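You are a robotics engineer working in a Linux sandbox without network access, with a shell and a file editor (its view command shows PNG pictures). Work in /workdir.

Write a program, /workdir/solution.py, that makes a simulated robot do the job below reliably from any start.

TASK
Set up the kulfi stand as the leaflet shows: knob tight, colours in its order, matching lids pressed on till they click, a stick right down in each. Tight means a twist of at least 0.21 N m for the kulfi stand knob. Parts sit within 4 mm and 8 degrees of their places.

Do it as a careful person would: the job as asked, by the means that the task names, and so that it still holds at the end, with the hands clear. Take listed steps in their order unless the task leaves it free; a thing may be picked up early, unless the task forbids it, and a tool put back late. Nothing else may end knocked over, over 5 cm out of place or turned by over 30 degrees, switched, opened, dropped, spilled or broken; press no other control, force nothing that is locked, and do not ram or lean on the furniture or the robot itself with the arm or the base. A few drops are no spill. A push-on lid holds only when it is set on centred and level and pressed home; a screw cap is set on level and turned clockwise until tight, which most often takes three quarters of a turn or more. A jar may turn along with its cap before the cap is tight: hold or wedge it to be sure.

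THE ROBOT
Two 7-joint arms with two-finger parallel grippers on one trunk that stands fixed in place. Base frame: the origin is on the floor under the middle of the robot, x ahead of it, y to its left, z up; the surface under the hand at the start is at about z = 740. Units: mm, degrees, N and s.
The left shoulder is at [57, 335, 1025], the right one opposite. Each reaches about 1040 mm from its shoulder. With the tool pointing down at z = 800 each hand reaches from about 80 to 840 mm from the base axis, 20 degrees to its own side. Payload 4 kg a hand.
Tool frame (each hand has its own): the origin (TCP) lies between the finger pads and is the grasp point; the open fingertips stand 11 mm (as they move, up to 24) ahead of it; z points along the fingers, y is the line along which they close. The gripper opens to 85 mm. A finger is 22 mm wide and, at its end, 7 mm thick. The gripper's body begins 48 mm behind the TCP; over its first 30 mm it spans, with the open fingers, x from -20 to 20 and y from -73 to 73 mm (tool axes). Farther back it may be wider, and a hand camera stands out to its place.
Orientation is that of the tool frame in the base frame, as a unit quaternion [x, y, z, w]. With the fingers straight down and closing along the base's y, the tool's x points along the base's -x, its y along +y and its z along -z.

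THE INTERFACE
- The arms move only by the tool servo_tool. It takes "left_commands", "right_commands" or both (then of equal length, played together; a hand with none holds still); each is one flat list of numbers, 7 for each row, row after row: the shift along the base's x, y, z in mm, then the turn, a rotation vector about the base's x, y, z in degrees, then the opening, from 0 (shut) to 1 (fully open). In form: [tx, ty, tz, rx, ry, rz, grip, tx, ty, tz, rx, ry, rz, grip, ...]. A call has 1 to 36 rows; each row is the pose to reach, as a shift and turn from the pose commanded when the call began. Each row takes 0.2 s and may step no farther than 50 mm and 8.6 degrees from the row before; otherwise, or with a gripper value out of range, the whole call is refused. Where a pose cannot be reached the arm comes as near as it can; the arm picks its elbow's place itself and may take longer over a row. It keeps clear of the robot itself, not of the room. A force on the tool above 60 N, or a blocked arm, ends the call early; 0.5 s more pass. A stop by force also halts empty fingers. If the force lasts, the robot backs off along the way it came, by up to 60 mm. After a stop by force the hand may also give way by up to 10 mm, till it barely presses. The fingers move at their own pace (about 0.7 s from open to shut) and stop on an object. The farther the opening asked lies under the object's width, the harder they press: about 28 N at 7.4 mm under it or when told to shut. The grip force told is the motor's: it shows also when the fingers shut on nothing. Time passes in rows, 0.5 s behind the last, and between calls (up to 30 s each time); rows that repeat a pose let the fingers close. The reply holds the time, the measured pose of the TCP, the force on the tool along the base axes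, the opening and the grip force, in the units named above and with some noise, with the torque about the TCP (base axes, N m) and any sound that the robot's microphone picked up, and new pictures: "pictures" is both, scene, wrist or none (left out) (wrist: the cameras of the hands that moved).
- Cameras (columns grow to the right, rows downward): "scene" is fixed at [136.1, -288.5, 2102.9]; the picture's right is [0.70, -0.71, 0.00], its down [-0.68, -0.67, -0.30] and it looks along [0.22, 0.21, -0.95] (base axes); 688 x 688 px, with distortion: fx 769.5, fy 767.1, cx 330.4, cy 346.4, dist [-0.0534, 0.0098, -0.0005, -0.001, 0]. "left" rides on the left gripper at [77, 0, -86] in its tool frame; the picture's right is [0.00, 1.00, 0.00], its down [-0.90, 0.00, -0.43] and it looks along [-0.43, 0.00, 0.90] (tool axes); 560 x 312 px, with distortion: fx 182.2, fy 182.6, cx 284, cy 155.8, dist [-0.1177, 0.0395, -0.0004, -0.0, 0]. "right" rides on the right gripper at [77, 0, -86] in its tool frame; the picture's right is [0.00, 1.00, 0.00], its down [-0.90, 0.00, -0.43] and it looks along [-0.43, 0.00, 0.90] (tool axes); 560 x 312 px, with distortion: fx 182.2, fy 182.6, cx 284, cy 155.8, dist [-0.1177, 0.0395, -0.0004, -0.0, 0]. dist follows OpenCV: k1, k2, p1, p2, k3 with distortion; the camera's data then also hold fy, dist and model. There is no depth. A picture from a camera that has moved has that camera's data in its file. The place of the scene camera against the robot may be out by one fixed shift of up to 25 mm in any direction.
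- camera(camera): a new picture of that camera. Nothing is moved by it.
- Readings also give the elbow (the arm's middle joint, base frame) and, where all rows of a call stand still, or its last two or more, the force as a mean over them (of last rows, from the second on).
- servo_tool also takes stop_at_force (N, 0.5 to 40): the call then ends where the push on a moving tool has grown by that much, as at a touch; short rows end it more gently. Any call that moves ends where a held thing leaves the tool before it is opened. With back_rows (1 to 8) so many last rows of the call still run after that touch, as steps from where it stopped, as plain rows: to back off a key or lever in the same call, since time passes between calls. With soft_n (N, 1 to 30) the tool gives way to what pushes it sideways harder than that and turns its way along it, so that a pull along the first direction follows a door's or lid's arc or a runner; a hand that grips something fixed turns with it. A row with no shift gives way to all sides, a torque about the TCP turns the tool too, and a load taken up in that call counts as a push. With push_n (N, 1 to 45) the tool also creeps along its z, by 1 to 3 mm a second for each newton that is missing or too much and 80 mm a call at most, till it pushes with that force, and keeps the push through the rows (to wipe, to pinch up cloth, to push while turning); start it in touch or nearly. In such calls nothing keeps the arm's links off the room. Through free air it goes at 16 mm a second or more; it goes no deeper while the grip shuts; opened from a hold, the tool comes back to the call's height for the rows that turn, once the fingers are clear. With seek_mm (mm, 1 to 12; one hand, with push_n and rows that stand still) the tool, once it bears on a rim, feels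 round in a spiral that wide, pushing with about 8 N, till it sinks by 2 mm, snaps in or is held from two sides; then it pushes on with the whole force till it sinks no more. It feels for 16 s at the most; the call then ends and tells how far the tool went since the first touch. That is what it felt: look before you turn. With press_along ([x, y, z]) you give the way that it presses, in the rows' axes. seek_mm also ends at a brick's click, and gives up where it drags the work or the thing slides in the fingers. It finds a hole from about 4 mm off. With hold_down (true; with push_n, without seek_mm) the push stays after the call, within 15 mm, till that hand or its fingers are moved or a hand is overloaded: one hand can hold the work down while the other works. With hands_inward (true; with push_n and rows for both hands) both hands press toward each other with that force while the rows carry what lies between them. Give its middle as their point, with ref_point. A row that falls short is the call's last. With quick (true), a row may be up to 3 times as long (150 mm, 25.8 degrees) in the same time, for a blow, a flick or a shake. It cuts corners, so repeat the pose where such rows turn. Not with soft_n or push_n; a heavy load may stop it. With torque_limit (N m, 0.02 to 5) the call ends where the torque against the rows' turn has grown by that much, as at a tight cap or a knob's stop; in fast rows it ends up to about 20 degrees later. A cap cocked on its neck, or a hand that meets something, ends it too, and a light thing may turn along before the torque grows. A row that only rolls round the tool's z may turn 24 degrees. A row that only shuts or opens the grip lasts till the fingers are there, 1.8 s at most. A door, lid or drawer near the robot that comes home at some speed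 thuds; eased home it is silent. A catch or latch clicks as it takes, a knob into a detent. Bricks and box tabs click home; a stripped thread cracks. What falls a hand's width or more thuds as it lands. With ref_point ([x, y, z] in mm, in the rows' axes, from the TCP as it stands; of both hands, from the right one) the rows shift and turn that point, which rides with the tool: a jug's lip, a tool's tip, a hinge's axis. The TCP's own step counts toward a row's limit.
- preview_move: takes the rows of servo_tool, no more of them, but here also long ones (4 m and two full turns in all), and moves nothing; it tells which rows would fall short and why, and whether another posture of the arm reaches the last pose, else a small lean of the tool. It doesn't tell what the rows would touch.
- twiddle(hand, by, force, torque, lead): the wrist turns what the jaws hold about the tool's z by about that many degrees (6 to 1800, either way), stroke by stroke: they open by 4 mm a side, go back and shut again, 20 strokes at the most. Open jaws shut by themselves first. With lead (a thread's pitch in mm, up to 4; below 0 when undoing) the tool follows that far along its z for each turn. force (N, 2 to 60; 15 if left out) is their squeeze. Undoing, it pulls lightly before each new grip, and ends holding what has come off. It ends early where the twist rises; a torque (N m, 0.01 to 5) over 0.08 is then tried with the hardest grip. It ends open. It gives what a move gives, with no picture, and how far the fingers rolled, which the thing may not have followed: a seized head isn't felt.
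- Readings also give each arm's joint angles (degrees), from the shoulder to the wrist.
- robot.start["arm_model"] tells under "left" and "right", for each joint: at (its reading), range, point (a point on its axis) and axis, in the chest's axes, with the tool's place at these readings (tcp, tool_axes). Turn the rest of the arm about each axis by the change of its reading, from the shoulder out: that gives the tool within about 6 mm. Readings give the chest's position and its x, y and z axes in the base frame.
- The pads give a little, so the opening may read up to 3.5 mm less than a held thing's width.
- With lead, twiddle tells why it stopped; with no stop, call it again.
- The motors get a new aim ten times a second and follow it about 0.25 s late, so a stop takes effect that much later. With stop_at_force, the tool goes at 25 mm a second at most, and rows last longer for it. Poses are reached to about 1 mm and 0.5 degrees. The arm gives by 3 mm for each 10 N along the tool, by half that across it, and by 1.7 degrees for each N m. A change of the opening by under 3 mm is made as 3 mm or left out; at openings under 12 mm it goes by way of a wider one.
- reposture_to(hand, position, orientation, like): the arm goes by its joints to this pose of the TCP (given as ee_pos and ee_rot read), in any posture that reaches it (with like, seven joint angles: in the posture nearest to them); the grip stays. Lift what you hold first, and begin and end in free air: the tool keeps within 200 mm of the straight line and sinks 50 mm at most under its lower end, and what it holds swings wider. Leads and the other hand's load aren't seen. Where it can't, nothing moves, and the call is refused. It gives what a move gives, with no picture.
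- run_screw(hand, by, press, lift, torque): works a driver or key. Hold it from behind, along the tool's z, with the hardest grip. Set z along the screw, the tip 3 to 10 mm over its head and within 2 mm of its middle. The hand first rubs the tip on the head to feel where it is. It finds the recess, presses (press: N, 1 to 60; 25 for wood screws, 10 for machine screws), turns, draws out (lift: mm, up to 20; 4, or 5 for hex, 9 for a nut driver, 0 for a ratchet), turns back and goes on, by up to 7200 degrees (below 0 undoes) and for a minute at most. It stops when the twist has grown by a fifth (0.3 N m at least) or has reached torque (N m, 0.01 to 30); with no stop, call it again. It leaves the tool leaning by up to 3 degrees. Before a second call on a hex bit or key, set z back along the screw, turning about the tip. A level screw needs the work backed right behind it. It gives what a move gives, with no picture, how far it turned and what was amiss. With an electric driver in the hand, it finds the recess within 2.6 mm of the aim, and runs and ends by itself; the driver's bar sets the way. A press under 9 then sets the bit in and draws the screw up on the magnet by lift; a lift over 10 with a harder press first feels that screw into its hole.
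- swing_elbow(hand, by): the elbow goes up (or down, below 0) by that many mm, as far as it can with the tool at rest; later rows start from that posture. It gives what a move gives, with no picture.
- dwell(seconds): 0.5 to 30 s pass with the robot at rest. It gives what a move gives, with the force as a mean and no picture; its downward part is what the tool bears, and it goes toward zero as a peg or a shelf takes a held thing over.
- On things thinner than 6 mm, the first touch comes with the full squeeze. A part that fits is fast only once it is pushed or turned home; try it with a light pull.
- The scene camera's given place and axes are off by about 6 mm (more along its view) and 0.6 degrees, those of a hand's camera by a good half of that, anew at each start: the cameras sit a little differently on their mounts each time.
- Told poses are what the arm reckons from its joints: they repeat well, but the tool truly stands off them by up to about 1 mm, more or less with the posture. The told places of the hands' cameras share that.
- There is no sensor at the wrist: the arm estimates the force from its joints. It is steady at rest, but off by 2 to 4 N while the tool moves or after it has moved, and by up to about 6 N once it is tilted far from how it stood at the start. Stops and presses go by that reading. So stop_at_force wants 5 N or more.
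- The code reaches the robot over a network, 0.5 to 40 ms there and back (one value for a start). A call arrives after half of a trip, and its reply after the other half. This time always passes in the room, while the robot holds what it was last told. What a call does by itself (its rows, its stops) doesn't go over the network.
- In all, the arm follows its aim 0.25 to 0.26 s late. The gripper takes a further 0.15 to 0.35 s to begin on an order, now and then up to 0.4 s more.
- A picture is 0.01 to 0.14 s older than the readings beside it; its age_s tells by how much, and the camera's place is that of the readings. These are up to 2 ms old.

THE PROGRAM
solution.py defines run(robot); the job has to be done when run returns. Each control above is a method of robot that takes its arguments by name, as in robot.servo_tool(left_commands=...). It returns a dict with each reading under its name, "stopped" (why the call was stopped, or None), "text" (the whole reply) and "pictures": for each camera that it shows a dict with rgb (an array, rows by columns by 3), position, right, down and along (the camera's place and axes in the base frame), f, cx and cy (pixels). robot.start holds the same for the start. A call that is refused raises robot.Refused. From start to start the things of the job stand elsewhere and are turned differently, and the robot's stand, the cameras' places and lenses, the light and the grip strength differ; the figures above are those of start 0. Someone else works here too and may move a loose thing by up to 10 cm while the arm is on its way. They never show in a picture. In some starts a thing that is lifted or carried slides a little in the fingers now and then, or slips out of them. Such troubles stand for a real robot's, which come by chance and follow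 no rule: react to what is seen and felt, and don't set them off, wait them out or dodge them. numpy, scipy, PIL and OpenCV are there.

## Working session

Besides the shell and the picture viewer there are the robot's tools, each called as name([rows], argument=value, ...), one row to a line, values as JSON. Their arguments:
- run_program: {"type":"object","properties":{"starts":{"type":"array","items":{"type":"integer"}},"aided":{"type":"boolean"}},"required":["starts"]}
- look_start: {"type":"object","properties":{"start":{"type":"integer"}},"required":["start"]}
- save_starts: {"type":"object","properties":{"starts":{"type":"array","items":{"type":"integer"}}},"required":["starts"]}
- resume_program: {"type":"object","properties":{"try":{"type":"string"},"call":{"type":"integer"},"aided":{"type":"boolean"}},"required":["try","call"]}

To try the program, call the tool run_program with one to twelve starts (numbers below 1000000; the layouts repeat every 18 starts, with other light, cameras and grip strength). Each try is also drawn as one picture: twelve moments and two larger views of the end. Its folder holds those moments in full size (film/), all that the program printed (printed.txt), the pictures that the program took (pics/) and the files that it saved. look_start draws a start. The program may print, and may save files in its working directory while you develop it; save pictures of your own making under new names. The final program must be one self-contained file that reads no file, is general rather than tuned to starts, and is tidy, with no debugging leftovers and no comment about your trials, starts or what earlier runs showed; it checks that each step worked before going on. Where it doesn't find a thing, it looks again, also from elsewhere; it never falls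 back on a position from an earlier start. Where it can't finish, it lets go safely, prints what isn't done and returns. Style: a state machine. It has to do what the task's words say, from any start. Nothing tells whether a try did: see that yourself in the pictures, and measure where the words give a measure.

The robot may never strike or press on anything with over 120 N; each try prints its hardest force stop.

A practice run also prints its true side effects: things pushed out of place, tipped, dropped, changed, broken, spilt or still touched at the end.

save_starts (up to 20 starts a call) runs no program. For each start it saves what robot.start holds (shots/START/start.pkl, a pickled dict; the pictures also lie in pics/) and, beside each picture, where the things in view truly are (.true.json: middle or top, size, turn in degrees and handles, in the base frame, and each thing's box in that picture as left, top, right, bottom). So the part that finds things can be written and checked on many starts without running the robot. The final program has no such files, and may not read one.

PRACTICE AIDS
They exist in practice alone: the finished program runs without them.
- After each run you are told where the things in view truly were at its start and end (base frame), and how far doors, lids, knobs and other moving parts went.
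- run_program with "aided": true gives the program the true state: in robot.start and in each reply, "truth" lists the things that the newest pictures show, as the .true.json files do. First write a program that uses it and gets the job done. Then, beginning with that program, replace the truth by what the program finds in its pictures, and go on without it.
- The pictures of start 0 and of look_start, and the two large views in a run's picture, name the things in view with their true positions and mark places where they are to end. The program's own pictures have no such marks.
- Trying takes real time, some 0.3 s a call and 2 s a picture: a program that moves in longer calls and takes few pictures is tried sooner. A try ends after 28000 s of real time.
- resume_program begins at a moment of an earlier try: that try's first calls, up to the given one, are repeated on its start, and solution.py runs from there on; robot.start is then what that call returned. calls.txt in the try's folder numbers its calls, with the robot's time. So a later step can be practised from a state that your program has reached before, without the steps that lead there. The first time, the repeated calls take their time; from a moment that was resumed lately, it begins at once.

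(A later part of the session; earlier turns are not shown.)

```bash
cd /workdir/dev; cat p2.py
```

```text
def find_tip(view, pinch, tip):
    """The pixel at which a held stick ends against the bare table; None if it is not seen."""
    start, end = view.project(np.array([pinch + 0.3 * (tip - pinch), tip]))
    length = np.linalg.norm(end - start)
    along = (end - start) / length
    across = along[::-1] * (1, -1)
    runs, sides = np.arange(0, length + 40, 0.25), np.arange(-20, 20.1, 0.25)
    strip = sample(view.edge_image('wood'), start + runs[:, None, None] * along + sides[:, None] * across, cv2.INTER_CUBIC)
    ridge = cv2.GaussianBlur(strip - np.median(strip, axis=1, keepdims=True), (0, 0), sigmaX=3, sigmaY=1)
    column, track = ridge[0].argmax(), []
    for row in ridge:
        first = max(column - 2, 0)
        column = first + row[first:column + 3].argmax()
        track.append(column)
    strength = ridge[np.arange(len(runs)), track]
    faded = np.flatnonzero(strength < 0.3 * np.median(strength[:40]))
    if np.median(strength[:40]) < 8 or not len(faded) or faded[0] < 40:
        return None
    shaft = slice(faded[0] - 36, faded[0] - 14)
    last = np.flatnonzero(strength[:faded[0] + 1] > 0.5 * np.median(strength[shaft]))[-1]
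    return start + runs[last] * along + sides[track[shaft]].mean() * across


# ---------------------------------------------------------------------------------------------
# Moving

FULL_OPENING = 85.0
UPPER_ARM, FOREARM, WRIST_TO_TCP = 420.0, 315.0, 310.0
HEADINGS = np.arange(-220.0, 221.0, 10.0)
OVER_ALL = TABLE + 112      # clear of every part but the sticks
GIVE = 0.75                 # mm of command for each newton of push

# Points on the gripper's body, its camera and the wrist, in the tool frame.
HOUSING = np.array([(x, y, -48) for x in (-20, 0, 20) for y in np.linspace(-73, 73, 13)]
                   + [(x, y, -72) for x in range(30, 101, 14) for y in (-24, -8, 8, 24)]
                   + [(*45 * bearing(angle)[:2], z) for angle in range(0, 360, 45) for z in range(-330, -89, 40)])


class Trouble(Exception):
    """A step did not work as it should."""


def attitude(heading, lean):
    """The tool pointing down, with its camera toward the heading and its fingers leaning that way."""
    return yawed(heading) * pitched(-lean) * Rotation.from_quat([1, 0, 0, 0])


@dataclass(frozen=True)
class Pose:
    """A pose of the tool with the fingers closing level, or an array of such poses."""
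    place: np.ndarray
    heading: float
    lean: float = 0.0

    def __getitem__(self, index):
        heading, lean = np.broadcast_arrays(self.heading, self.lean, self.place[:, 0])[:2]
        return Pose(self.place[index], heading[index], lean[index])

    @property
    def turn(self):
        return attitude(self.heading, self.lean)

    def carry(self, points):
        """Where these points of the tool frame lie."""
        return self.place[..., None, :] + points @ np.swapaxes(self.turn.as_matrix(), -1, -2)

    def raised(self, rise):
        return replace(self, place=self.place + np.multiply.outer(rise, UP))

    def at_least(self, height):
        return self.raised(np.maximum(height - self.place[..., 2], 0))

    def toward(self, goal, share):
        return Pose(self.place + np.multiply.outer(share, goal.place - self.place),
                    self.heading + share * (goal.heading - self.heading), self.lean + share * (goal.lean - self.lean))

    def is_near(self, other):
        return (level_distance(self.place, other.place) < 30
                and math.hypot(self.heading - other.heading, 2 * (self.lean - other.lean)) < 25)


def steps_between(start, goal, stride):
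    """Poses from start to goal, one a row, with short steps at both ends."""
    rows = max(np.linalg.norm(goal.place - start.place) / stride,
               math.hypot(goal.heading - start.heading, goal.lean - start.lean) / 7.8)
    for count in itertools.count(1):
        steps = np.minimum(np.minimum(np.arange(1, count + 1), np.arange(count, 0, -1)) / 2.5, 1)
        if steps.sum() >= rows:
            return [start.toward(goal, share) for share in np.cumsum(steps) / steps.sum()]


def finger_points(opening):
    return np.array([(x, side * (opening / 2 + share * finger_thickness(behind)), tip_reach(opening) - behind)
                     for x in (-11, 0, 11) for side in (-1, 1) for share in (0, 1) for behind in (0, 15, 30, 42, 55)])


def clearance(points, posts, enough):
    """The least gap between each set of points and upright posts (x, y, radius, top); a gap overhead counts twice."""
    flat = points.reshape(-1, 3)
    gaps = np.full(len(flat), float(enough))
    for x, y, radius, top in posts:
        low = np.flatnonzero((flat[:, 2] < top + enough / 2) & (np.abs(flat[:, 0] - x) < radius + enough))
        gap = np.maximum(np.hypot(flat[low, 0] - x, flat[low, 1] - y) - radius, 2 * (flat[low, 2] - top))
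        gaps[low] = np.minimum(gaps[low], gap)
    return gaps.reshape(points.shape[:-1]).min(-1)


class Lie(Enum):
    READY = auto()      # upright on the table or in the rack
    ASTRAY = auto()     # lying in some other known way
    HELD = auto()
    LOST = auto()       # only its last place is known


@dataclass(eq=False)
class Thing:
    kind: Kind
    look: str
    foot: np.ndarray
    yaw: float = 0.0
    tilt: float = 0.0   # toward its yaw
    lie: Lie = Lie.READY

    @property
    def known(self):
        return self.lie in (Lie.READY, Lie.ASTRAY)

    @property
    def turn(self):
        return yawed(self.yaw) * pitched(self.tilt)

    @property
    def axis(self):
        return self.turn.apply(UP)

    @property
    def middle(self):
        return self.foot + self.kind.height / 2 * self.axis

    @property
    def points(self):
        return self.foot + self.turn.apply(hull_points(self.kind.profile, 24))

    @property
    def posts(self):
        kind, slant = self.kind, math.sin(math.radians(self.tilt))
        ends = self.foot + np.linspace(0, kind.height, 2 + int(slant * kind.height / 10))[:, None] * self.axis
        return [(*(first + second)[:2] / 2, max(kind.radius, 7), max(first[2], second[2]) + slant * kind.radius)
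                for first, second in zip(ends, ends[1:])]

    def put(self, middle, axis, lie):
        self.foot, self.lie = middle - self.kind.height / 2 * axis, lie
        self.yaw = math.degrees(math.atan2(axis[1], axis[0]))
        self.tilt = math.degrees(math.atan2(math.hypot(*axis[:2]), axis[2]))

    def turn_round(self):
        self.put(self.middle, -self.axis, self.lie)

    def grasp(self, heading, lean):
        """The pose at which the pads take it, with the fingertips short of what it lies on."""
        kind, slant = self.kind, np.radians(lean)
        pinch, floor = self.foot + kind.pinch * self.axis, self.points[:, 2].min() + (0 if kind is STICK else 2.5)
        lowest = pinch[2] - kind.bite * np.cos(slant) - 11 * np.abs(np.sin(slant))
        pose = Pose(pinch - attitude(heading, lean).apply((tip_reach(kind.width) - kind.bite) * UP), heading, lean)
        return pose.raised(np.maximum(floor - lowest, 0))


@dataclass
class Hold:
    """How a thing sits in the fingers: its foot and its turn in the tool frame."""
    thing: Thing
    foot: np.ndarray
    turn: Rotation

    @classmethod
    def taken(cls, thing, pose):
        """The hold that the fingers get when they shut at this pose; the pads centre and align the thing."""
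        tilt = math.degrees(math.atan2(thing.axis @ bearing(pose.heading), thing.axis[2]))
        turn = attitude(0, pose.lean + tilt).inv() * yawed(thing.yaw - pose.heading)
        pinch = pose.turn.inv().apply(thing.foot + thing.kind.pinch * thing.axis - pose.place) * (1, 0, 1)
        return cls(thing, pinch - turn.apply(thing.kind.pinch * UP), turn)

    @property
    def axis(self):
        return self.turn.apply(UP)

    @property
    def lean(self):
        """The tool's lean at which the thing is upright."""
        return math.degrees(math.atan2(self.axis[0], -self.axis[2]))

    @property
    def middle(self):
        return self.foot + self.thing.kind.height / 2 * self.axis

    @property
    def points(self):
        return self.foot + self.turn.apply(hull_points(self.thing.kind.profile, 24))

    def pose_for(self, foot, heading):
        """The tool's pose at which the thing stands upright on this foot."""
        return Pose(foot - attitude(heading, self.lean).apply(self.foot), heading, self.lean)


class Hand:
    """One arm, with its gripper, its camera and what it holds."""

    def __init__(self, robot, name):
        self.robot, self.name, self.side = robot, name, 1 if name == 'left' else -1
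        self.reply = robot.start
        self.shoulder = np.add(robot.start['chest position'], robot.start['arm_model'][name]['point'][1])
        self.rest = Pose(np.array([380.0, 560.0 * self.side, 1020.0]), 30.0 * self.side)
        self.camera = Camera(robot.start['pictures'][name], self.place, self.turn)
        self.opening, self.hold = FULL_OPENING, None
        self.clicked = False    # whether a click was heard since it last took something

    def reading(self, key):
        return np.array(self.reply[f'{self.name}_{key}'], float)

    @property
    def place(self):
        return self.reading('ee_pos')

    @property
    def turn(self):
        return Rotation.from_quat(self.reading('ee_rot'))

    @property
    def width(self):
        return float(self.reading('gripper_width'))

    @property
    def twist(self):
        """The torque against a clockwise turn."""
        return float(self.reading('moment')[2])

    @property
    def pose(self):
        closing, fingers = self.turn.as_matrix().T[1:]
        ahead = self.azimuth(self.place)
        heading = ahead + wrap(math.degrees(math.atan2(closing[0], -closing[1])) - ahead)
        return Pose(self.place, heading, math.degrees(math.atan2(fingers @ bearing(heading), -fingers[2])))

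    def carry(self, points):
        """Where these points of the tool frame lie now."""
        return self.place + self.turn.apply(points)

    def points(self, opening):
        """Points on the hand and its load, in the tool frame."""
        return np.vstack([finger_points(max(opening, self.width)), HOUSING] + ([self.hold.points] if self.hold else []))

    def azimuth(self, place):
        return np.degrees(np.arctan2(place[..., 1] - self.shoulder[1], place[..., 0] - self.shoulder[0]))

    def strain(self, pose):
        """How hard it is to take a pose with the elbow up; 0 is easy, 10 too hard."""
        def angle(first, second):
            return np.degrees(np.arctan2(first, second))

        across, closing, fingers = np.moveaxis(pose.turn.as_matrix(), -1, 0)
        wrist = pose.place - WRIST_TO_TCP * fingers
        span = np.linalg.norm(wrist - self.shoulder, axis=-1)
        pitch = (np.arcsin((wrist - self.shoulder)[..., 2] / span)
                 - np.arccos(np.clip((span ** 2 + FOREARM ** 2 - UPPER_ARM ** 2) / (2 * span * FOREARM), -1, 1)))
        forearm = yawed(self.azimuth(wrist)) * pitched(-np.degrees(pitch))
        along, sideways, over = np.moveaxis(forearm.inv().apply(fingers), -1, 0)
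        bend, roll = angle(np.hypot(sideways, over), along), angle(np.abs(sideways), -over)
        spin = angle(np.abs(forearm.inv().apply(closing)[..., 0]), forearm.inv().apply(across)[..., 0])
        crowding = 380 - level_distance(wrist, self.shoulder * (1, -1, 1))
        excess = np.maximum.reduce([(span - 660) / 65, (310 - span) / 55, (30 - bend) / 18, (bend - 100) / 20,
                                    (roll - 100) / 40, (spin - 135) / 35, crowding / 80, 0 * span])
        swing = np.abs(pose.heading - self.azimuth(pose.place))
        return 10 * excess ** 2 + (swing / 130) ** 2 + 100 * (swing > 135)

    def can_reach(self, *goals):
        """Whether the arm could go through the poses."""
        start, back, rows = self.pose, self.turn.inv(), [np.zeros(7)]
        for goal in goals:
            for pose in (start.toward(goal, share) for share in (0.25, 0.5, 0.75, 1)):
                turn = (pose.turn * back).as_rotvec(degrees=True)
                turn = min(turn, turn - 360 * unit(turn), key=lambda option: np.linalg.norm(option - rows[-1][3:6]))
                rows.append(np.r_[pose.place - self.place, turn, self.opening / FULL_OPENING])
            start = goal
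        return 'fall short' not in self.robot.preview_move(**{f'{self.name}_commands': np.ravel(rows[1:]).tolist()})['text']

    def send(self, rows, **options):
        """Plays rows of shift, turn and opening, all in mm and degrees; listens, and minds the load."""
        rows = np.array(rows, float)
        self.opening = rows[-1, 6]
        rows[:, 6] = np.clip(rows[:, 6] / FULL_OPENING, 0, 1)
        self.reply = self.robot.servo_tool(**{f'{self.name}_commands': rows.ravel().tolist()}, **options)
        self.clicked |= 'snap' in str(self.reply.get('heard'))
        if self.hold and not self.clicked:
            kind = self.hold.thing.kind
            if 'left the tool' in str(self.reply['stopped']) or self.width < 0.8 * kind.width - 2:
                self.release(kind.width + 14)
                raise Trouble(f'the {kind.name} slipped out of the fingers')
        return self.reply

    def follow(self, *goals, opening=None, stride=45.0, **options):
        """Goes through the poses in straight lines, and comes to rest; tells whether nothing stopped it."""
        opening = self.opening if opening is None else opening
        askew = (self.pose.turn * self.turn.inv()).as_rotvec(degrees=True)
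        if np.linalg.norm(askew) > 4:
            self.send([[0, 0, 0, *turn, opening] for turn in np.linspace(0, askew, 2 + int(np.linalg.norm(askew) / 6))])
        path = [self.pose]
        for goal in goals:
            path += steps_between(path[-1], goal, stride) + [goal]
        start, place, turn = path.pop(0), self.place, self.turn
        while path:
            chunk = list(itertools.takewhile(lambda pose: abs(pose.heading - start.heading) < 120, path[:36]))
            self.send([[*(pose.place - place), *(pose.turn * turn.inv()).as_rotvec(degrees=True), opening]
                       for pose in chunk], **options)
            start, path = chunk[-1], path[len(chunk):]
            place, turn = start.place, start.turn
            if self.reply['stopped'] or np.linalg.norm(self.place - place) > 40:
                return False
        return True

    def feel_down(self, goal, slack):
        """Lowers the tool till it meets something twice, or is within slack of the goal; gives the height left."""
        for _ in range(5):
            before = self.place[2]
            if self.follow(goal, stride=5, stop_at_force=8):
                break
            if before - self.place[2] < 1.5 or self.place[2] - goal.place[2] < slack:
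                break
        return self.place[2] - goal.place[2]

    def press(self, force):
        """Pushes down with about this force, and eases off again."""
        self.send([[0, 0, -GIVE * force * share, 0, 0, 0, self.opening] for share in (0.4, 0.7, 0.9, 1, 1, 1, 0.5, 0)])

    def grip(self, opening):
        self.send([[0, 0, 0, 0, 0, 0, opening]])

    def release(self, opening):
        """Opens the fingers; the thing counts as lost till it is seen or felt again."""
        hold, self.hold = self.hold, None
        hold.thing.put(self.carry(hold.middle), self.turn.apply(hold.axis), Lie.LOST)
        self.grip(max(opening, 24))

    def view(self):
        picture = self.robot.camera(camera=self.name)['pictures'][self.name]
        return View(picture, self.camera, self.place, self.turn, self.width)

    def past_load(self, view):
        return view.hiding([self.carry(self.hold.points)]) if self.hold else view

    def vantage(self, point, heading, lean, distance):
        """A pose from which the camera sees the point clear of the fingers."""
        sight = np.array([-0.07, 0, 1]) * distance + self.camera.place
        return Pose(point - attitude(heading, lean).apply(sight), heading, lean)

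    def unfold(self):
        """Takes the resting pose with the elbow up and the wrist joints in mid-range."""
        self.reply = self.robot.reposture_to(hand=self.name, position=self.rest.place.tolist(),
                                             orientation=self.rest.turn.as_quat().tolist(),
                                             like=[-30 * self.side, 20, 0, 95, 0, 70, 0])
```

```bash
cd /workdir/dev; sed -n 1,430p p3.py
```

```text
# ---------------------------------------------------------------------------------------------
# The job

SLOTS = range(6)            # the stand's holes, clockwise from the far left
STEPS = [(PLATE, None), (KNOB, None)] + [(kind, slot) for kind in (MOULD, LID, STICK) for slot in SLOTS]
SUPPORT = {LID: MOULD, STICK: LID}
BUILT_STAND = ((8, 87.6), (56, 87.9))
BUILT_MOULD = ((48, 18.2), (73, 21), (85, 21))
STAND_RINGS = ((TABLE + 10, 15.5), (TABLE + 10, 18))
PLATE_HOLES = ((TABLE + PLATE.seat + PLATE.height, HOLE_RADIUS),)
WORK_AREA = (290, 600)      # how far the parts may lie ahead of or behind the stand, and to either side
THREAD_PITCH = 1.25
TIGHT = 0.3                 # over what is asked, as the reading is coarse
PATIENCE = 12               # entries into one state without a step being done
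SEARCHES = 3                # surveys in a row for a part that does not turn up


class State(Enum):
    UNFOLD = auto()
    SURVEY = auto()
    HUNT = auto()
    FETCH = auto()
    PLACE = auto()
    CHECK_PLATE = auto()
    TIGHTEN = auto()
    CHECK_MOULD = auto()
    PRESS_LID = auto()
    PUSH_STICK = auto()
    SET_ASIDE = auto()
    DONE = auto()
    GIVE_UP = auto()


FINISHING = {PLATE: State.CHECK_PLATE, KNOB: State.TIGHTEN, MOULD: State.CHECK_MOULD, LID: State.PRESS_LID,
             STICK: State.PUSH_STICK}


@dataclass
class Option:
    """A pose that a hand might take; for a pick also the thing, and the step it serves (None: it goes aside)."""
    cost: float
    hand: Hand
    pose: Pose
    thing: Thing = None
    step: tuple = None


class Table:
    """What is known to stand on the table, and how that is kept up to date from pictures."""

    def __init__(self):
        self.stand = self.rack = self.leaflet = self.order = None
        self.loose, self.done = [], set()

    def look(self, kind, slot):
        return {PLATE: 'light', KNOB: 'dark', STICK: 'cane'}.get(kind) or self.order[slot]

    def seat(self, kind, slot):
        """Where the foot of a part belongs."""
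        offset = 0 if slot is None else HOLE_CIRCLE * bearing(self.stand.yaw - 60 * slot)
        return self.stand.foot + offset + kind.seat * UP

    def open_steps(self, thing=None):
        """The steps still to do, or those of them that the thing would serve."""
        return [step for step in STEPS if step not in self.done
                and (thing is None or (step[0], self.look(*step)) == (thing.kind, thing.look))]

    def built(self, steps):
        return [Thing(kind, self.look(kind, slot), self.seat(kind, slot)) for kind, slot in steps]

    def rack_holes(self):
        return self.rack.place + self.rack.turn.apply([((k - 2.5) * RACK_PITCH, 0, -32) for k in range(6)])

    def posts(self, without=None, step=None):
        """Everything as upright posts (x, y, radius, top), but for one loose thing and what a step builds on."""
        if not self.stand:
            return np.zeros((1, 4))
        things = [self.stand] + [thing for thing in self.loose if thing.known and thing is not without]
        things += self.built(done for done in self.done if not step or done[1] is None or done[1] != step[1])
        posts = [post for thing in things for post in thing.posts]
        if not step or step[1] is not None:
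            posts.append((*self.stand.foot[:2], 10, TABLE + PLATE.entry))
        if self.rack:
            posts += [(*hole[:2], 0.64 * RACK_WIDTH, RACK_TOP) for hole in self.rack_holes()]
        if self.leaflet is not None:
            sides = np.linspace(self.leaflet[:2], self.leaflet[2:], 4)
            posts += [(x + 25, y, 28, min(z + 90, self.leaflet[3, 2])) for side in sides for x, y, z in np.linspace(*side, 13)]
        return np.array(posts)

    def free_feet(self, feet, thing):
        """Those of the places at which the thing would not stand in something else."""
        posts = self.posts(without=thing)
        return feet[clearance(feet[:, None], posts + (0, 0, 0, 100), 20) > 0.6 * min(thing.kind.radius, 25)]

    def free_spots(self, thing, side):
        """Some places well inside the table's edges on one side, each with the room that it leaves round the thing."""
        spots = grid(np.array([self.stand.foot[0], 240 * side, TABLE]), 100, 220, 20)
        room = clearance(spots[:, None], self.posts(without=thing) + (0, 0, 0, 200), 200) - thing.kind.size
        merit, chosen = np.minimum(room, 90) - level_distance(spots, np.array([560, 220 * side, 0])) / 10, []
        for _ in range(4):
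            chosen.append(merit.argmax())
            merit[level_distance(spots, spots[chosen[-1]]) < 70] = -np.inf
        return spots[chosen], room[chosen]

    def unexplained(self, views):
        """The views less the leaflet and all small things that are accounted for."""
        things = [thing for thing in self.loose if thing.known] + self.built(self.done)
        bodies = [self.leaflet] + [thing.points for thing in things if thing.kind is not PLATE]
        return [view.hiding(bodies, 1) for view in views]

    def locate(self, thing, view, reach):
        """Finds an upright thing anew within reach of where it was; tells whether it is there."""
        feet = self.free_feet(grid(thing.foot, reach, reach, 4), thing)
        for match, foot in search([view], thing.kind.profile, thing.look, feet, count=2):
            fit = fit_outline([view], hull_points(thing.kind.profile), thing.look, foot)
            note('locate', thing.kind.name, thing.look, reach, 'match', match, 'sup', fit.support, 'g', fit.growth, 'moved', fit.place - thing.foot, 'at', fit.place)  # DEV
            if min(match, fit.support) > 0.45 and match + fit.support > 1.1 and abs(fit.growth) < 1.2:
                thing.foot = fit.place
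                if thing.kind is PLATE:
                    thing.yaw = pattern_yaw([view], fit.place, ((TABLE + PLATE.height, HOLE_RADIUS),))
                return True
        return False

    def locate_round(self, thing, view, reach):
        """Finds a thing, and those round it, anew; gives the farthest that one has moved, or None if it is gone."""
        before = {other: other.foot for other in self.loose if other.lie is Lie.READY}
        if thing.kind is STICK:
            found = self.locate_rack([view])
        else:
            found = self.locate(thing, view, 8) or self.locate(thing, view, reach)
        for other in before:
            if other is not thing and other.kind is not STICK and level_distance(other.foot, thing.foot) < 220:
                borne_out, in_view = outline_match(view, other.kind.profile, other.look, other.foot[None])[:, 0]
                if in_view > 0.7 and borne_out < 0.2:
                    self.locate(other, view, reach)
        return max(level_distance(other.foot, foot) for other, foot in before.items()) if found else None

    def locate_rack(self, views):
        """Finds the rack anew, and the sticks in it along with it; tells whether it is in view."""
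        known = self.rack
        rack = known and fit_outline(views, RACK_FACE, 'wood', known.place, known.turn, tilt=(0, 0, 5), reach=5)
        if not rack or rack.support < 0.55:
            rack = find_rack(views, self.stand.foot)
        if rack: note('rack', rack.support, rack.place - (known or rack).place, (rack.turn * (known or rack).turn.inv()).as_rotvec(degrees=True)[2])  # DEV
        if not rack or rack.support < (0.55 if len(views) == 1 else 0.3):
            return False
        if known and (rack.turn * known.turn.inv()).magnitude() > math.pi / 2:
            rack.turn = yawed(180) * rack.turn
        racked = [(thing, level_distance(self.rack_holes(), thing.foot).argmin()) for thing in self.loose
                  if thing.kind is STICK and thing.lie is Lie.READY]
        self.rack = rack
        for stick, hole in racked:
            stick.foot = self.rack_holes()[hole]
        return True

    def locate_stand(self, views):
        """Finds the stand anew; gives how far it has moved."""
        profile, rings = (BUILT_STAND, PLATE_HOLES) if self.done else (STAND.profile, STAND_RINGS)
        bodies = [thing.foot + hull_points(BUILT_MOULD if thing.kind is MOULD else thing.kind.profile, 24)
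                  for thing in self.built(self.done) if thing.kind is not PLATE]
        bare = [view.hiding(bodies) for view in views]
        fit = fit_outline(bare, hull_points(profile), 'light', self.stand.foot)
        note('stand', fit.support, fit.growth, fit.place - self.stand.foot, fit.place)  # DEV
        if fit.support < 0.55:
            _, foot = search(views, profile, 'light', grid(self.stand.foot, 120, 120, 4))[0]
            bare = [view.hiding([body + foot - self.stand.foot for body in bodies]) for view in views]
            fit = fit_outline(bare, hull_points(profile), 'light', foot)
            note('stand wide', fit.support, fit.growth, fit.place - self.stand.foot, fit.place)  # DEV
            if fit.support < 0.4:
                raise Trouble('the stand is not in sight')
        moved, self.stand.foot = level_distance(fit.place, self.stand.foot), fit.place
        filled = {slot: self.order[slot] for kind, slot in self.done if kind is MOULD}
        if filled and (moved > 4 or len(filled) == len(SLOTS)):
            self.stand.yaw += colour_turn(views, self.stand.foot, {self.stand.yaw - 60 * slot: colour for slot, colour in filled.items()})
        if len(filled) < len(SLOTS):
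            self.stand.yaw += wrap(pattern_yaw(bare, fit.place, rings) - self.stand.yaw, 60)
        note('stand yaw', self.stand.yaw)  # DEV
        return moved

    def locate_built(self, kind, slot, view):
        """The foot of the mould or lid in a slot, as the picture shows it; None if it is not there."""
        profile, colour = BUILT_MOULD if kind is MOULD else kind.profile, self.order[slot]
        for match, foot in search([view], profile, colour, grid(self.seat(kind, slot), 8, 8, 4)):
            fit = fit_outline([view], hull_points(profile), colour, foot)
            note('built', kind.name, slot, 'match', match, 'sup', fit.support, 'g', fit.growth, 'off', fit.place - self.seat(kind, slot), fit.place)  # DEV
            if fit.support > 0.5 and abs(fit.growth) < 1.2:
                return fit.place
        return None

    def take_stock(self, views):
        """Lists the loose parts: a part that is not seen upright counts as lost."""
        self.loose = [Thing(STICK, 'cane', hole) for hole in self.rack_holes()]
        needed = Counter((kind, self.look(kind, slot)) for kind, slot in STEPS if kind is not STICK)
        feet = grid(self.stand.foot * (1, 0, 1), *WORK_AREA, 4)
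        for kind, look in sorted(needed, key=lambda entry: -entry[0].size):
            things = [Thing(kind, look, self.stand.foot, lie=Lie.LOST) for _ in range(needed[kind, look])]
            found = search(views, kind.profile, look, self.free_feet(feet, things[0]), count=len(things))
            note('stock', kind.name, look, [(round(float(m), 2), p[:2].round().tolist()) for m, p in found])  # DEV
            for thing, (match, foot) in zip(things, found):
                thing.foot, thing.lie = foot, Lie.READY if match > 0.5 else Lie.LOST
            self.loose += things

    def check_stock(self, views):
        """Counts as lost whatever is not seen upright in its place."""
        for thing in self.loose:
            if thing.lie is not Lie.READY:
                thing.lie = Lie.LOST
            elif thing.kind is not STICK:
                match, foot = (search(views, thing.kind.profile, thing.look, grid(thing.foot, 8, 8, 4)) or [(0, None)])[0]
                note('check', thing.kind.name, thing.look, match, thing.foot[:2].round())  # DEV
                thing.foot, thing.lie = (foot, Lie.READY) if match > 0.55 else (thing.foot, Lie.LOST)

    def guesses(self, thing, views):
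        """Places at which to look for a lost thing, the likeliest first."""
        kind, views, centre = thing.kind, self.unexplained(views), self.stand.foot * (1, 0, 1)
        found = [(match, middle) for match, middle, _ in find_strays(views, kind, thing.look, centre, WORK_AREA, 4)]
        if kind is not STICK:
            found += search(views, kind.profile, thing.look, self.free_feet(grid(centre, *WORK_AREA, 4), thing), count=2)
        found.append((0.55, thing.middle * (1, 1, 0) + (TABLE + 20) * UP))
        note('guesses', kind.name, thing.look, 'last', thing.middle.round(), [(round(float(m), 2), p.round().tolist()) for m, p in found])  # DEV
        places = []
        for _, place in sorted(found, key=lambda entry: level_distance(entry[1], thing.middle) / 800 - entry[0]):
            if all(level_distance(place, other) > 60 for other in places):
                places.append(place)
        return places[:4]

    def make_out(self, thing, views, place):
        """How well close views show a lost thing near a place, and how it lies: (match, middle, axis)."""
        kind, views = thing.kind, self.unexplained(views)
        for match, middle, axis in find_strays(views, kind, thing.look, place, (90, 90), 2):
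            note('made out', match, middle, axis)  # DEV
            if kind in (PLATE, MOULD, LID):
                turn = Rotation.align_vectors([axis], [UP])[0]
                fit = fit_outline(views, hull_points(kind.profile) - kind.height / 2 * UP, thing.look, middle, turn,
                                  shift=(5, 5, 5), tilt=(8, 8, 0), frame=turn)
                note('refined', fit.support, fit.growth, fit.place, fit.turn.apply(UP))  # DEV
                middle, axis = (fit.place, fit.turn.apply(UP)) if fit.support > 0.5 else (middle, axis)
            if kind is not PLATE or np.linalg.norm(middle - self.stand.foot) > 25:
                return match, middle, axis
        return 0.0, None, None

    def enter(self, thing, middle, axis):
        """Notes how a thing lies, rounded to what is likely; gives the step on whose seat it stands, if any."""
        kind = thing.kind
        if kind in (PLATE, STICK) and axis[2] < 0:
            axis = -axis
        if max(kind.radius, 25) * math.hypot(*axis[:2]) < 5.5:
            axis = np.sign(axis[2]) * UP
        elif kind is STICK and axis[2] < 0.06:
            axis = unit(axis * (1, 1, 0))
        thing.put(middle, axis, Lie.ASTRAY)
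        over_table = thing.points[:, 2].min() - (PLATE.height if kind is PLATE else 0) - TABLE
        if over_table < 5:
            thing.foot = thing.foot - over_table * UP
        if thing.tilt > 0:
            return None
        if kind is STICK and level_distance(self.rack_holes(), middle).min() < 8:
            thing.foot, thing.lie = min(self.rack_holes(), key=lambda hole: level_distance(hole, middle)), Lie.READY
        elif kind is not STICK and over_table < 5:
            thing.lie = Lie.READY
        return next((step for step in self.open_steps(thing) if level_distance(self.seat(*step), middle) < 7
                     and abs(thing.foot[2] - self.seat(*step)[2]) < kind.slack + 8), None)


class Job:
    """The state machine."""

    def __init__(self, robot):
        self.robot, self.table = robot, Table()
        self.hands = [Hand(robot, 'right'), Hand(robot, 'left')]
        self.hand = self.hands[0]
        self.scene_camera = Camera(robot.start['pictures']['scene'])
        self.stand_for = {}         # the stand as each hand measured it from four sides
        self.overview = []          # the pictures of the last survey
        self.part = self.step = None
        self.misses = []            # hands and poses that failed in this step
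        self.searches = 0
        self.entries = Counter()

    def run(self):
        actions = {State.UNFOLD: self.unfold, State.SURVEY: self.survey, State.HUNT: self.hunt, State.FETCH: self.fetch,
                   State.PLACE: self.place, State.CHECK_PLATE: self.check_plate, State.TIGHTEN: self.tighten,
                   State.CHECK_MOULD: self.check_mould, State.PRESS_LID: self.press_lid,
                   State.PUSH_STICK: self.push_stick, State.SET_ASIDE: self.set_aside}
        state = State.UNFOLD
        state = resume(self, state)  # DEV
        while state in actions:
            snapshot(self, state)  # DEV
            self.entries[state] += 1
            try:
                state = actions[state]() if self.entries[state] <= PATIENCE else State.GIVE_UP
            except (Trouble, self.robot.Refused) as trouble:
                print(f'{state.name}: {trouble}')
                state = State.SET_ASIDE
        self.finish()

    # Getting about

    def use(self, hand):
        if hand is not self.hand:
            self.travel(self.hand.rest)
            self.hand = hand

    def clear_height(self, start, goal, opening):
        """The lowest height of the TCP at which the hand and its load pass over everything."""
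        path = start.toward(goal, np.linspace(0, 1, 41))
        points = (path.carry(self.hand.points(opening)) - path.place[:, None] * UP).reshape(-1, 3)
        heights = np.full(len(points), OVER_ALL)
        for post in self.table.posts():
            if post[3] + 10 > OVER_ALL:
                heights = np.maximum(heights, (level_distance(points, post[:3]) < post[2] + 15) * (post[3] + 10))
        return (heights - points[:, 2]).max()

    def route(self, goal, opening):
        """Poses that rise, go across and come down to the goal, but no lower than all is clear."""
        start = self.hand.pose
        height = self.clear_height(start, goal, opening)
        lowest = goal.at_least(self.clear_height(goal, goal, opening))
        return ([start.at_least(height)] * bool(start.place[2] < height - 2) + [goal.at_least(height)]
                + [lowest] * bool(lowest.place[2] < height - 2))

    def travel(self, goal, opening=None):
        hand = self.hand
        opening = hand.opening if opening is None else opening
        if not hand.follow(*self.route(goal, opening), opening=opening, stride=35 if hand.hold else 45):
            raise Trouble('the hand was stopped on its way')

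    def view(self):
        return self.hand.past_load(self.hand.view())

    # Choosing poses

    def awkwardness(self, hand, poses, opening, posts):
        """For each pose, how hard it is to reach, to rise from it and to keep clear of the posts and the table."""
        fingers, housing = poses.carry(finger_points(opening)), poses.carry(HOUSING)
        gaps = np.minimum.reduce([clearance(fingers, posts, 14), clearance(housing, posts, 14),
                                  2 * (housing[..., 2].min(-1) - TABLE)])
        return np.maximum(hand.strain(poses), hand.strain(poses.raised(110))) + 10 * (1 - gaps / 14) ** 2

    def easiest(self, options):
        """The cheapest option that the arm can reach and that is not like one that failed; takes up its hand."""
        def misses(option):
            return sum(hand is option.hand and pose.is_near(option.pose) for hand, pose in self.misses)

        options = sorted(options, key=lambda option: option.cost)[:200]
        for _ in range(PATIENCE if options else 0):
            best = min(options, key=lambda option: option.cost + 6 * misses(option))
            self.use(best.hand)
            if best.hand.can_reach(*self.route(best.pose, best.hand.opening), best.pose):
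                return best
            note('out of reach', best.hand.name, best.cost, best.pose)  # DEV
            self.misses += [(best.hand, best.pose)] * 3
        raise Trouble('no pose is within reach')

    def picks(self, thing, hand):
        """The poses at which a thing is easiest to take, for each lean."""
        kind = thing.kind
        leans = np.arange(-min(kind.lean, 20), kind.lean + 1, 5) if thing.lie is Lie.READY else np.arange(-45, 66, 5)
        poses = thing.grasp(*map(np.ravel, np.meshgrid(HEADINGS, leans)))
        askew = np.degrees(np.arcsin(bearing(poses.heading + 90) @ thing.axis))
        costs = self.awkwardness(hand, poses, kind.width + 14, self.table.posts(without=thing))
        costs += (askew / 10) ** 2 + (poses.lean / 60) ** 2
        best = (costs <= np.roll(costs, 1)) & (costs <= np.roll(costs, -1)) & (costs < min(costs.min() + 15, 60))
        return [Option(costs[k], hand, poses[k], thing) for k in np.flatnonzero(best)]

    def seatings(self, hand, hold, step, heading):
        """The poses at which a held thing stands on its seat, coming from this heading."""
        poses = hold.pose_for(self.table.seat(*step), HEADINGS)
        costs = self.awkwardness(hand, poses, step[0].width + 9, self.table.posts(hold.thing, step))
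        return poses, costs + (hold.lean / 15) ** 2 + np.abs(HEADINGS - heading) / 200

    def restings(self, hand, hold):
        """The poses at which a held thing may be let go on a free spot, best upright, else across the arm."""
        kind = hold.thing.kind
        spots, room = self.table.free_spots(hold.thing, hand.side)
        rests = {(wrap(hold.lean + sign * tilt), tilt, cost) for tilt, cost in kind.rests for sign in (1, -1)}
        choices = [(spot, heading, *rest) for spot in range(len(spots)) for heading in HEADINGS[::2]
                   for rest in rests if abs(rest[0]) < 86] or [(0, 0, 0, 0, 50)]
        spot, heading, lean, tilt, costs = map(np.array, zip(*choices))
        poses = Pose(spots[spot] - attitude(heading, lean).apply(hold.middle), heading, lean)
        resting = TABLE + (PLATE.height if kind is PLATE else 0) - poses.carry(hold.points)[..., 2].min(1)
        fall = np.maximum.reduce([TABLE + 6 - poses.carry(HOUSING)[..., 2].min(1),
                                  TABLE - poses.carry(finger_points(kind.width))[..., 2].min(1), resting]) - resting
        poses = poses.raised(resting + fall)
        radial = np.cos(np.radians(heading - hand.azimuth(poses.place))) ** 2
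        return poses, (costs + self.awkwardness(hand, poses, kind.width + 14, self.table.posts(without=hold.thing))
                       + 10 * np.maximum(1 - room[spot] / 50, 0) ** 2 + fall / 4 + (lean / 60) ** 2 + 3 * radial * (tilt > 80))

    def ways(self, thing, hand):
        """The options for a hand to take a thing to a seat, the far ones first, or else aside."""
        table, kind, astray, options = self.table, thing.kind, thing.lie is Lie.ASTRAY, []
        steps = sorted(table.open_steps(thing), key=lambda step: -level_distance(table.seat(*step), self.hands[0].shoulder))
        for pick in self.picks(thing, hand):
            hold = Hold.taken(thing, pick.pose)
            cost = pick.cost + level_distance(thing.foot, table.stand.foot) / 200 + 0.8 * (hand is not self.hand) - 8 * astray
            if astray:
                options.append(replace(pick, cost=cost + self.restings(hand, hold)[1].min()))
            if not astray or kind is STICK and abs(hold.lean) <= kind.lean:
                options += [replace(pick, cost=cost + self.seatings(hand, hold, step, pick.pose.heading)[1].min(), step=step)
                            for step in (steps if astray else steps[:1])]
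        return options

    def plan(self, things):
        """The easiest option to go on with one of the things; a lying stick may be taken by either end."""
        options = []
        for thing, hand in itertools.product(things, self.hands):
            options += self.ways(thing, hand)
            if thing.kind is STICK and thing.tilt > 60:
                thing.turn_round()
                options += self.ways(thing, hand)
        best = self.easiest(options)
        if level_distance(best.thing.grasp(best.pose.heading, best.pose.lean).place, best.pose.place) > 40:
            best.thing.turn_round()
        note('plan', best.thing.kind.name, best.thing.look, best.thing.lie.name, 'to', best.step[1] if best.step else 'ASIDE', 'cost', best.cost, best.hand.name, 'lean', best.pose.lean, 'heading', best.pose.heading, 'from', best.thing.foot, 'holdlean', Hold.taken(best.thing, best.pose).lean)  # DEV
        return best

    def easiest_pose(self, poses, costs):
        return self.easiest([Option(costs[k], self.hand, poses[k]) for k in np.argsort(costs)[:200]]).pose

    # Looking for things

    def look_round(self):
        """Pictures of the whole table from both hands, each time from other places."""
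        ahead = self.table.stand.foot[0] - 140 if self.table.stand else 420
        shift = (0, -40, 30)[(self.entries[State.SURVEY] - 1) % 3]
        views = []
        for hand in self.hands:
            self.use(hand)
```

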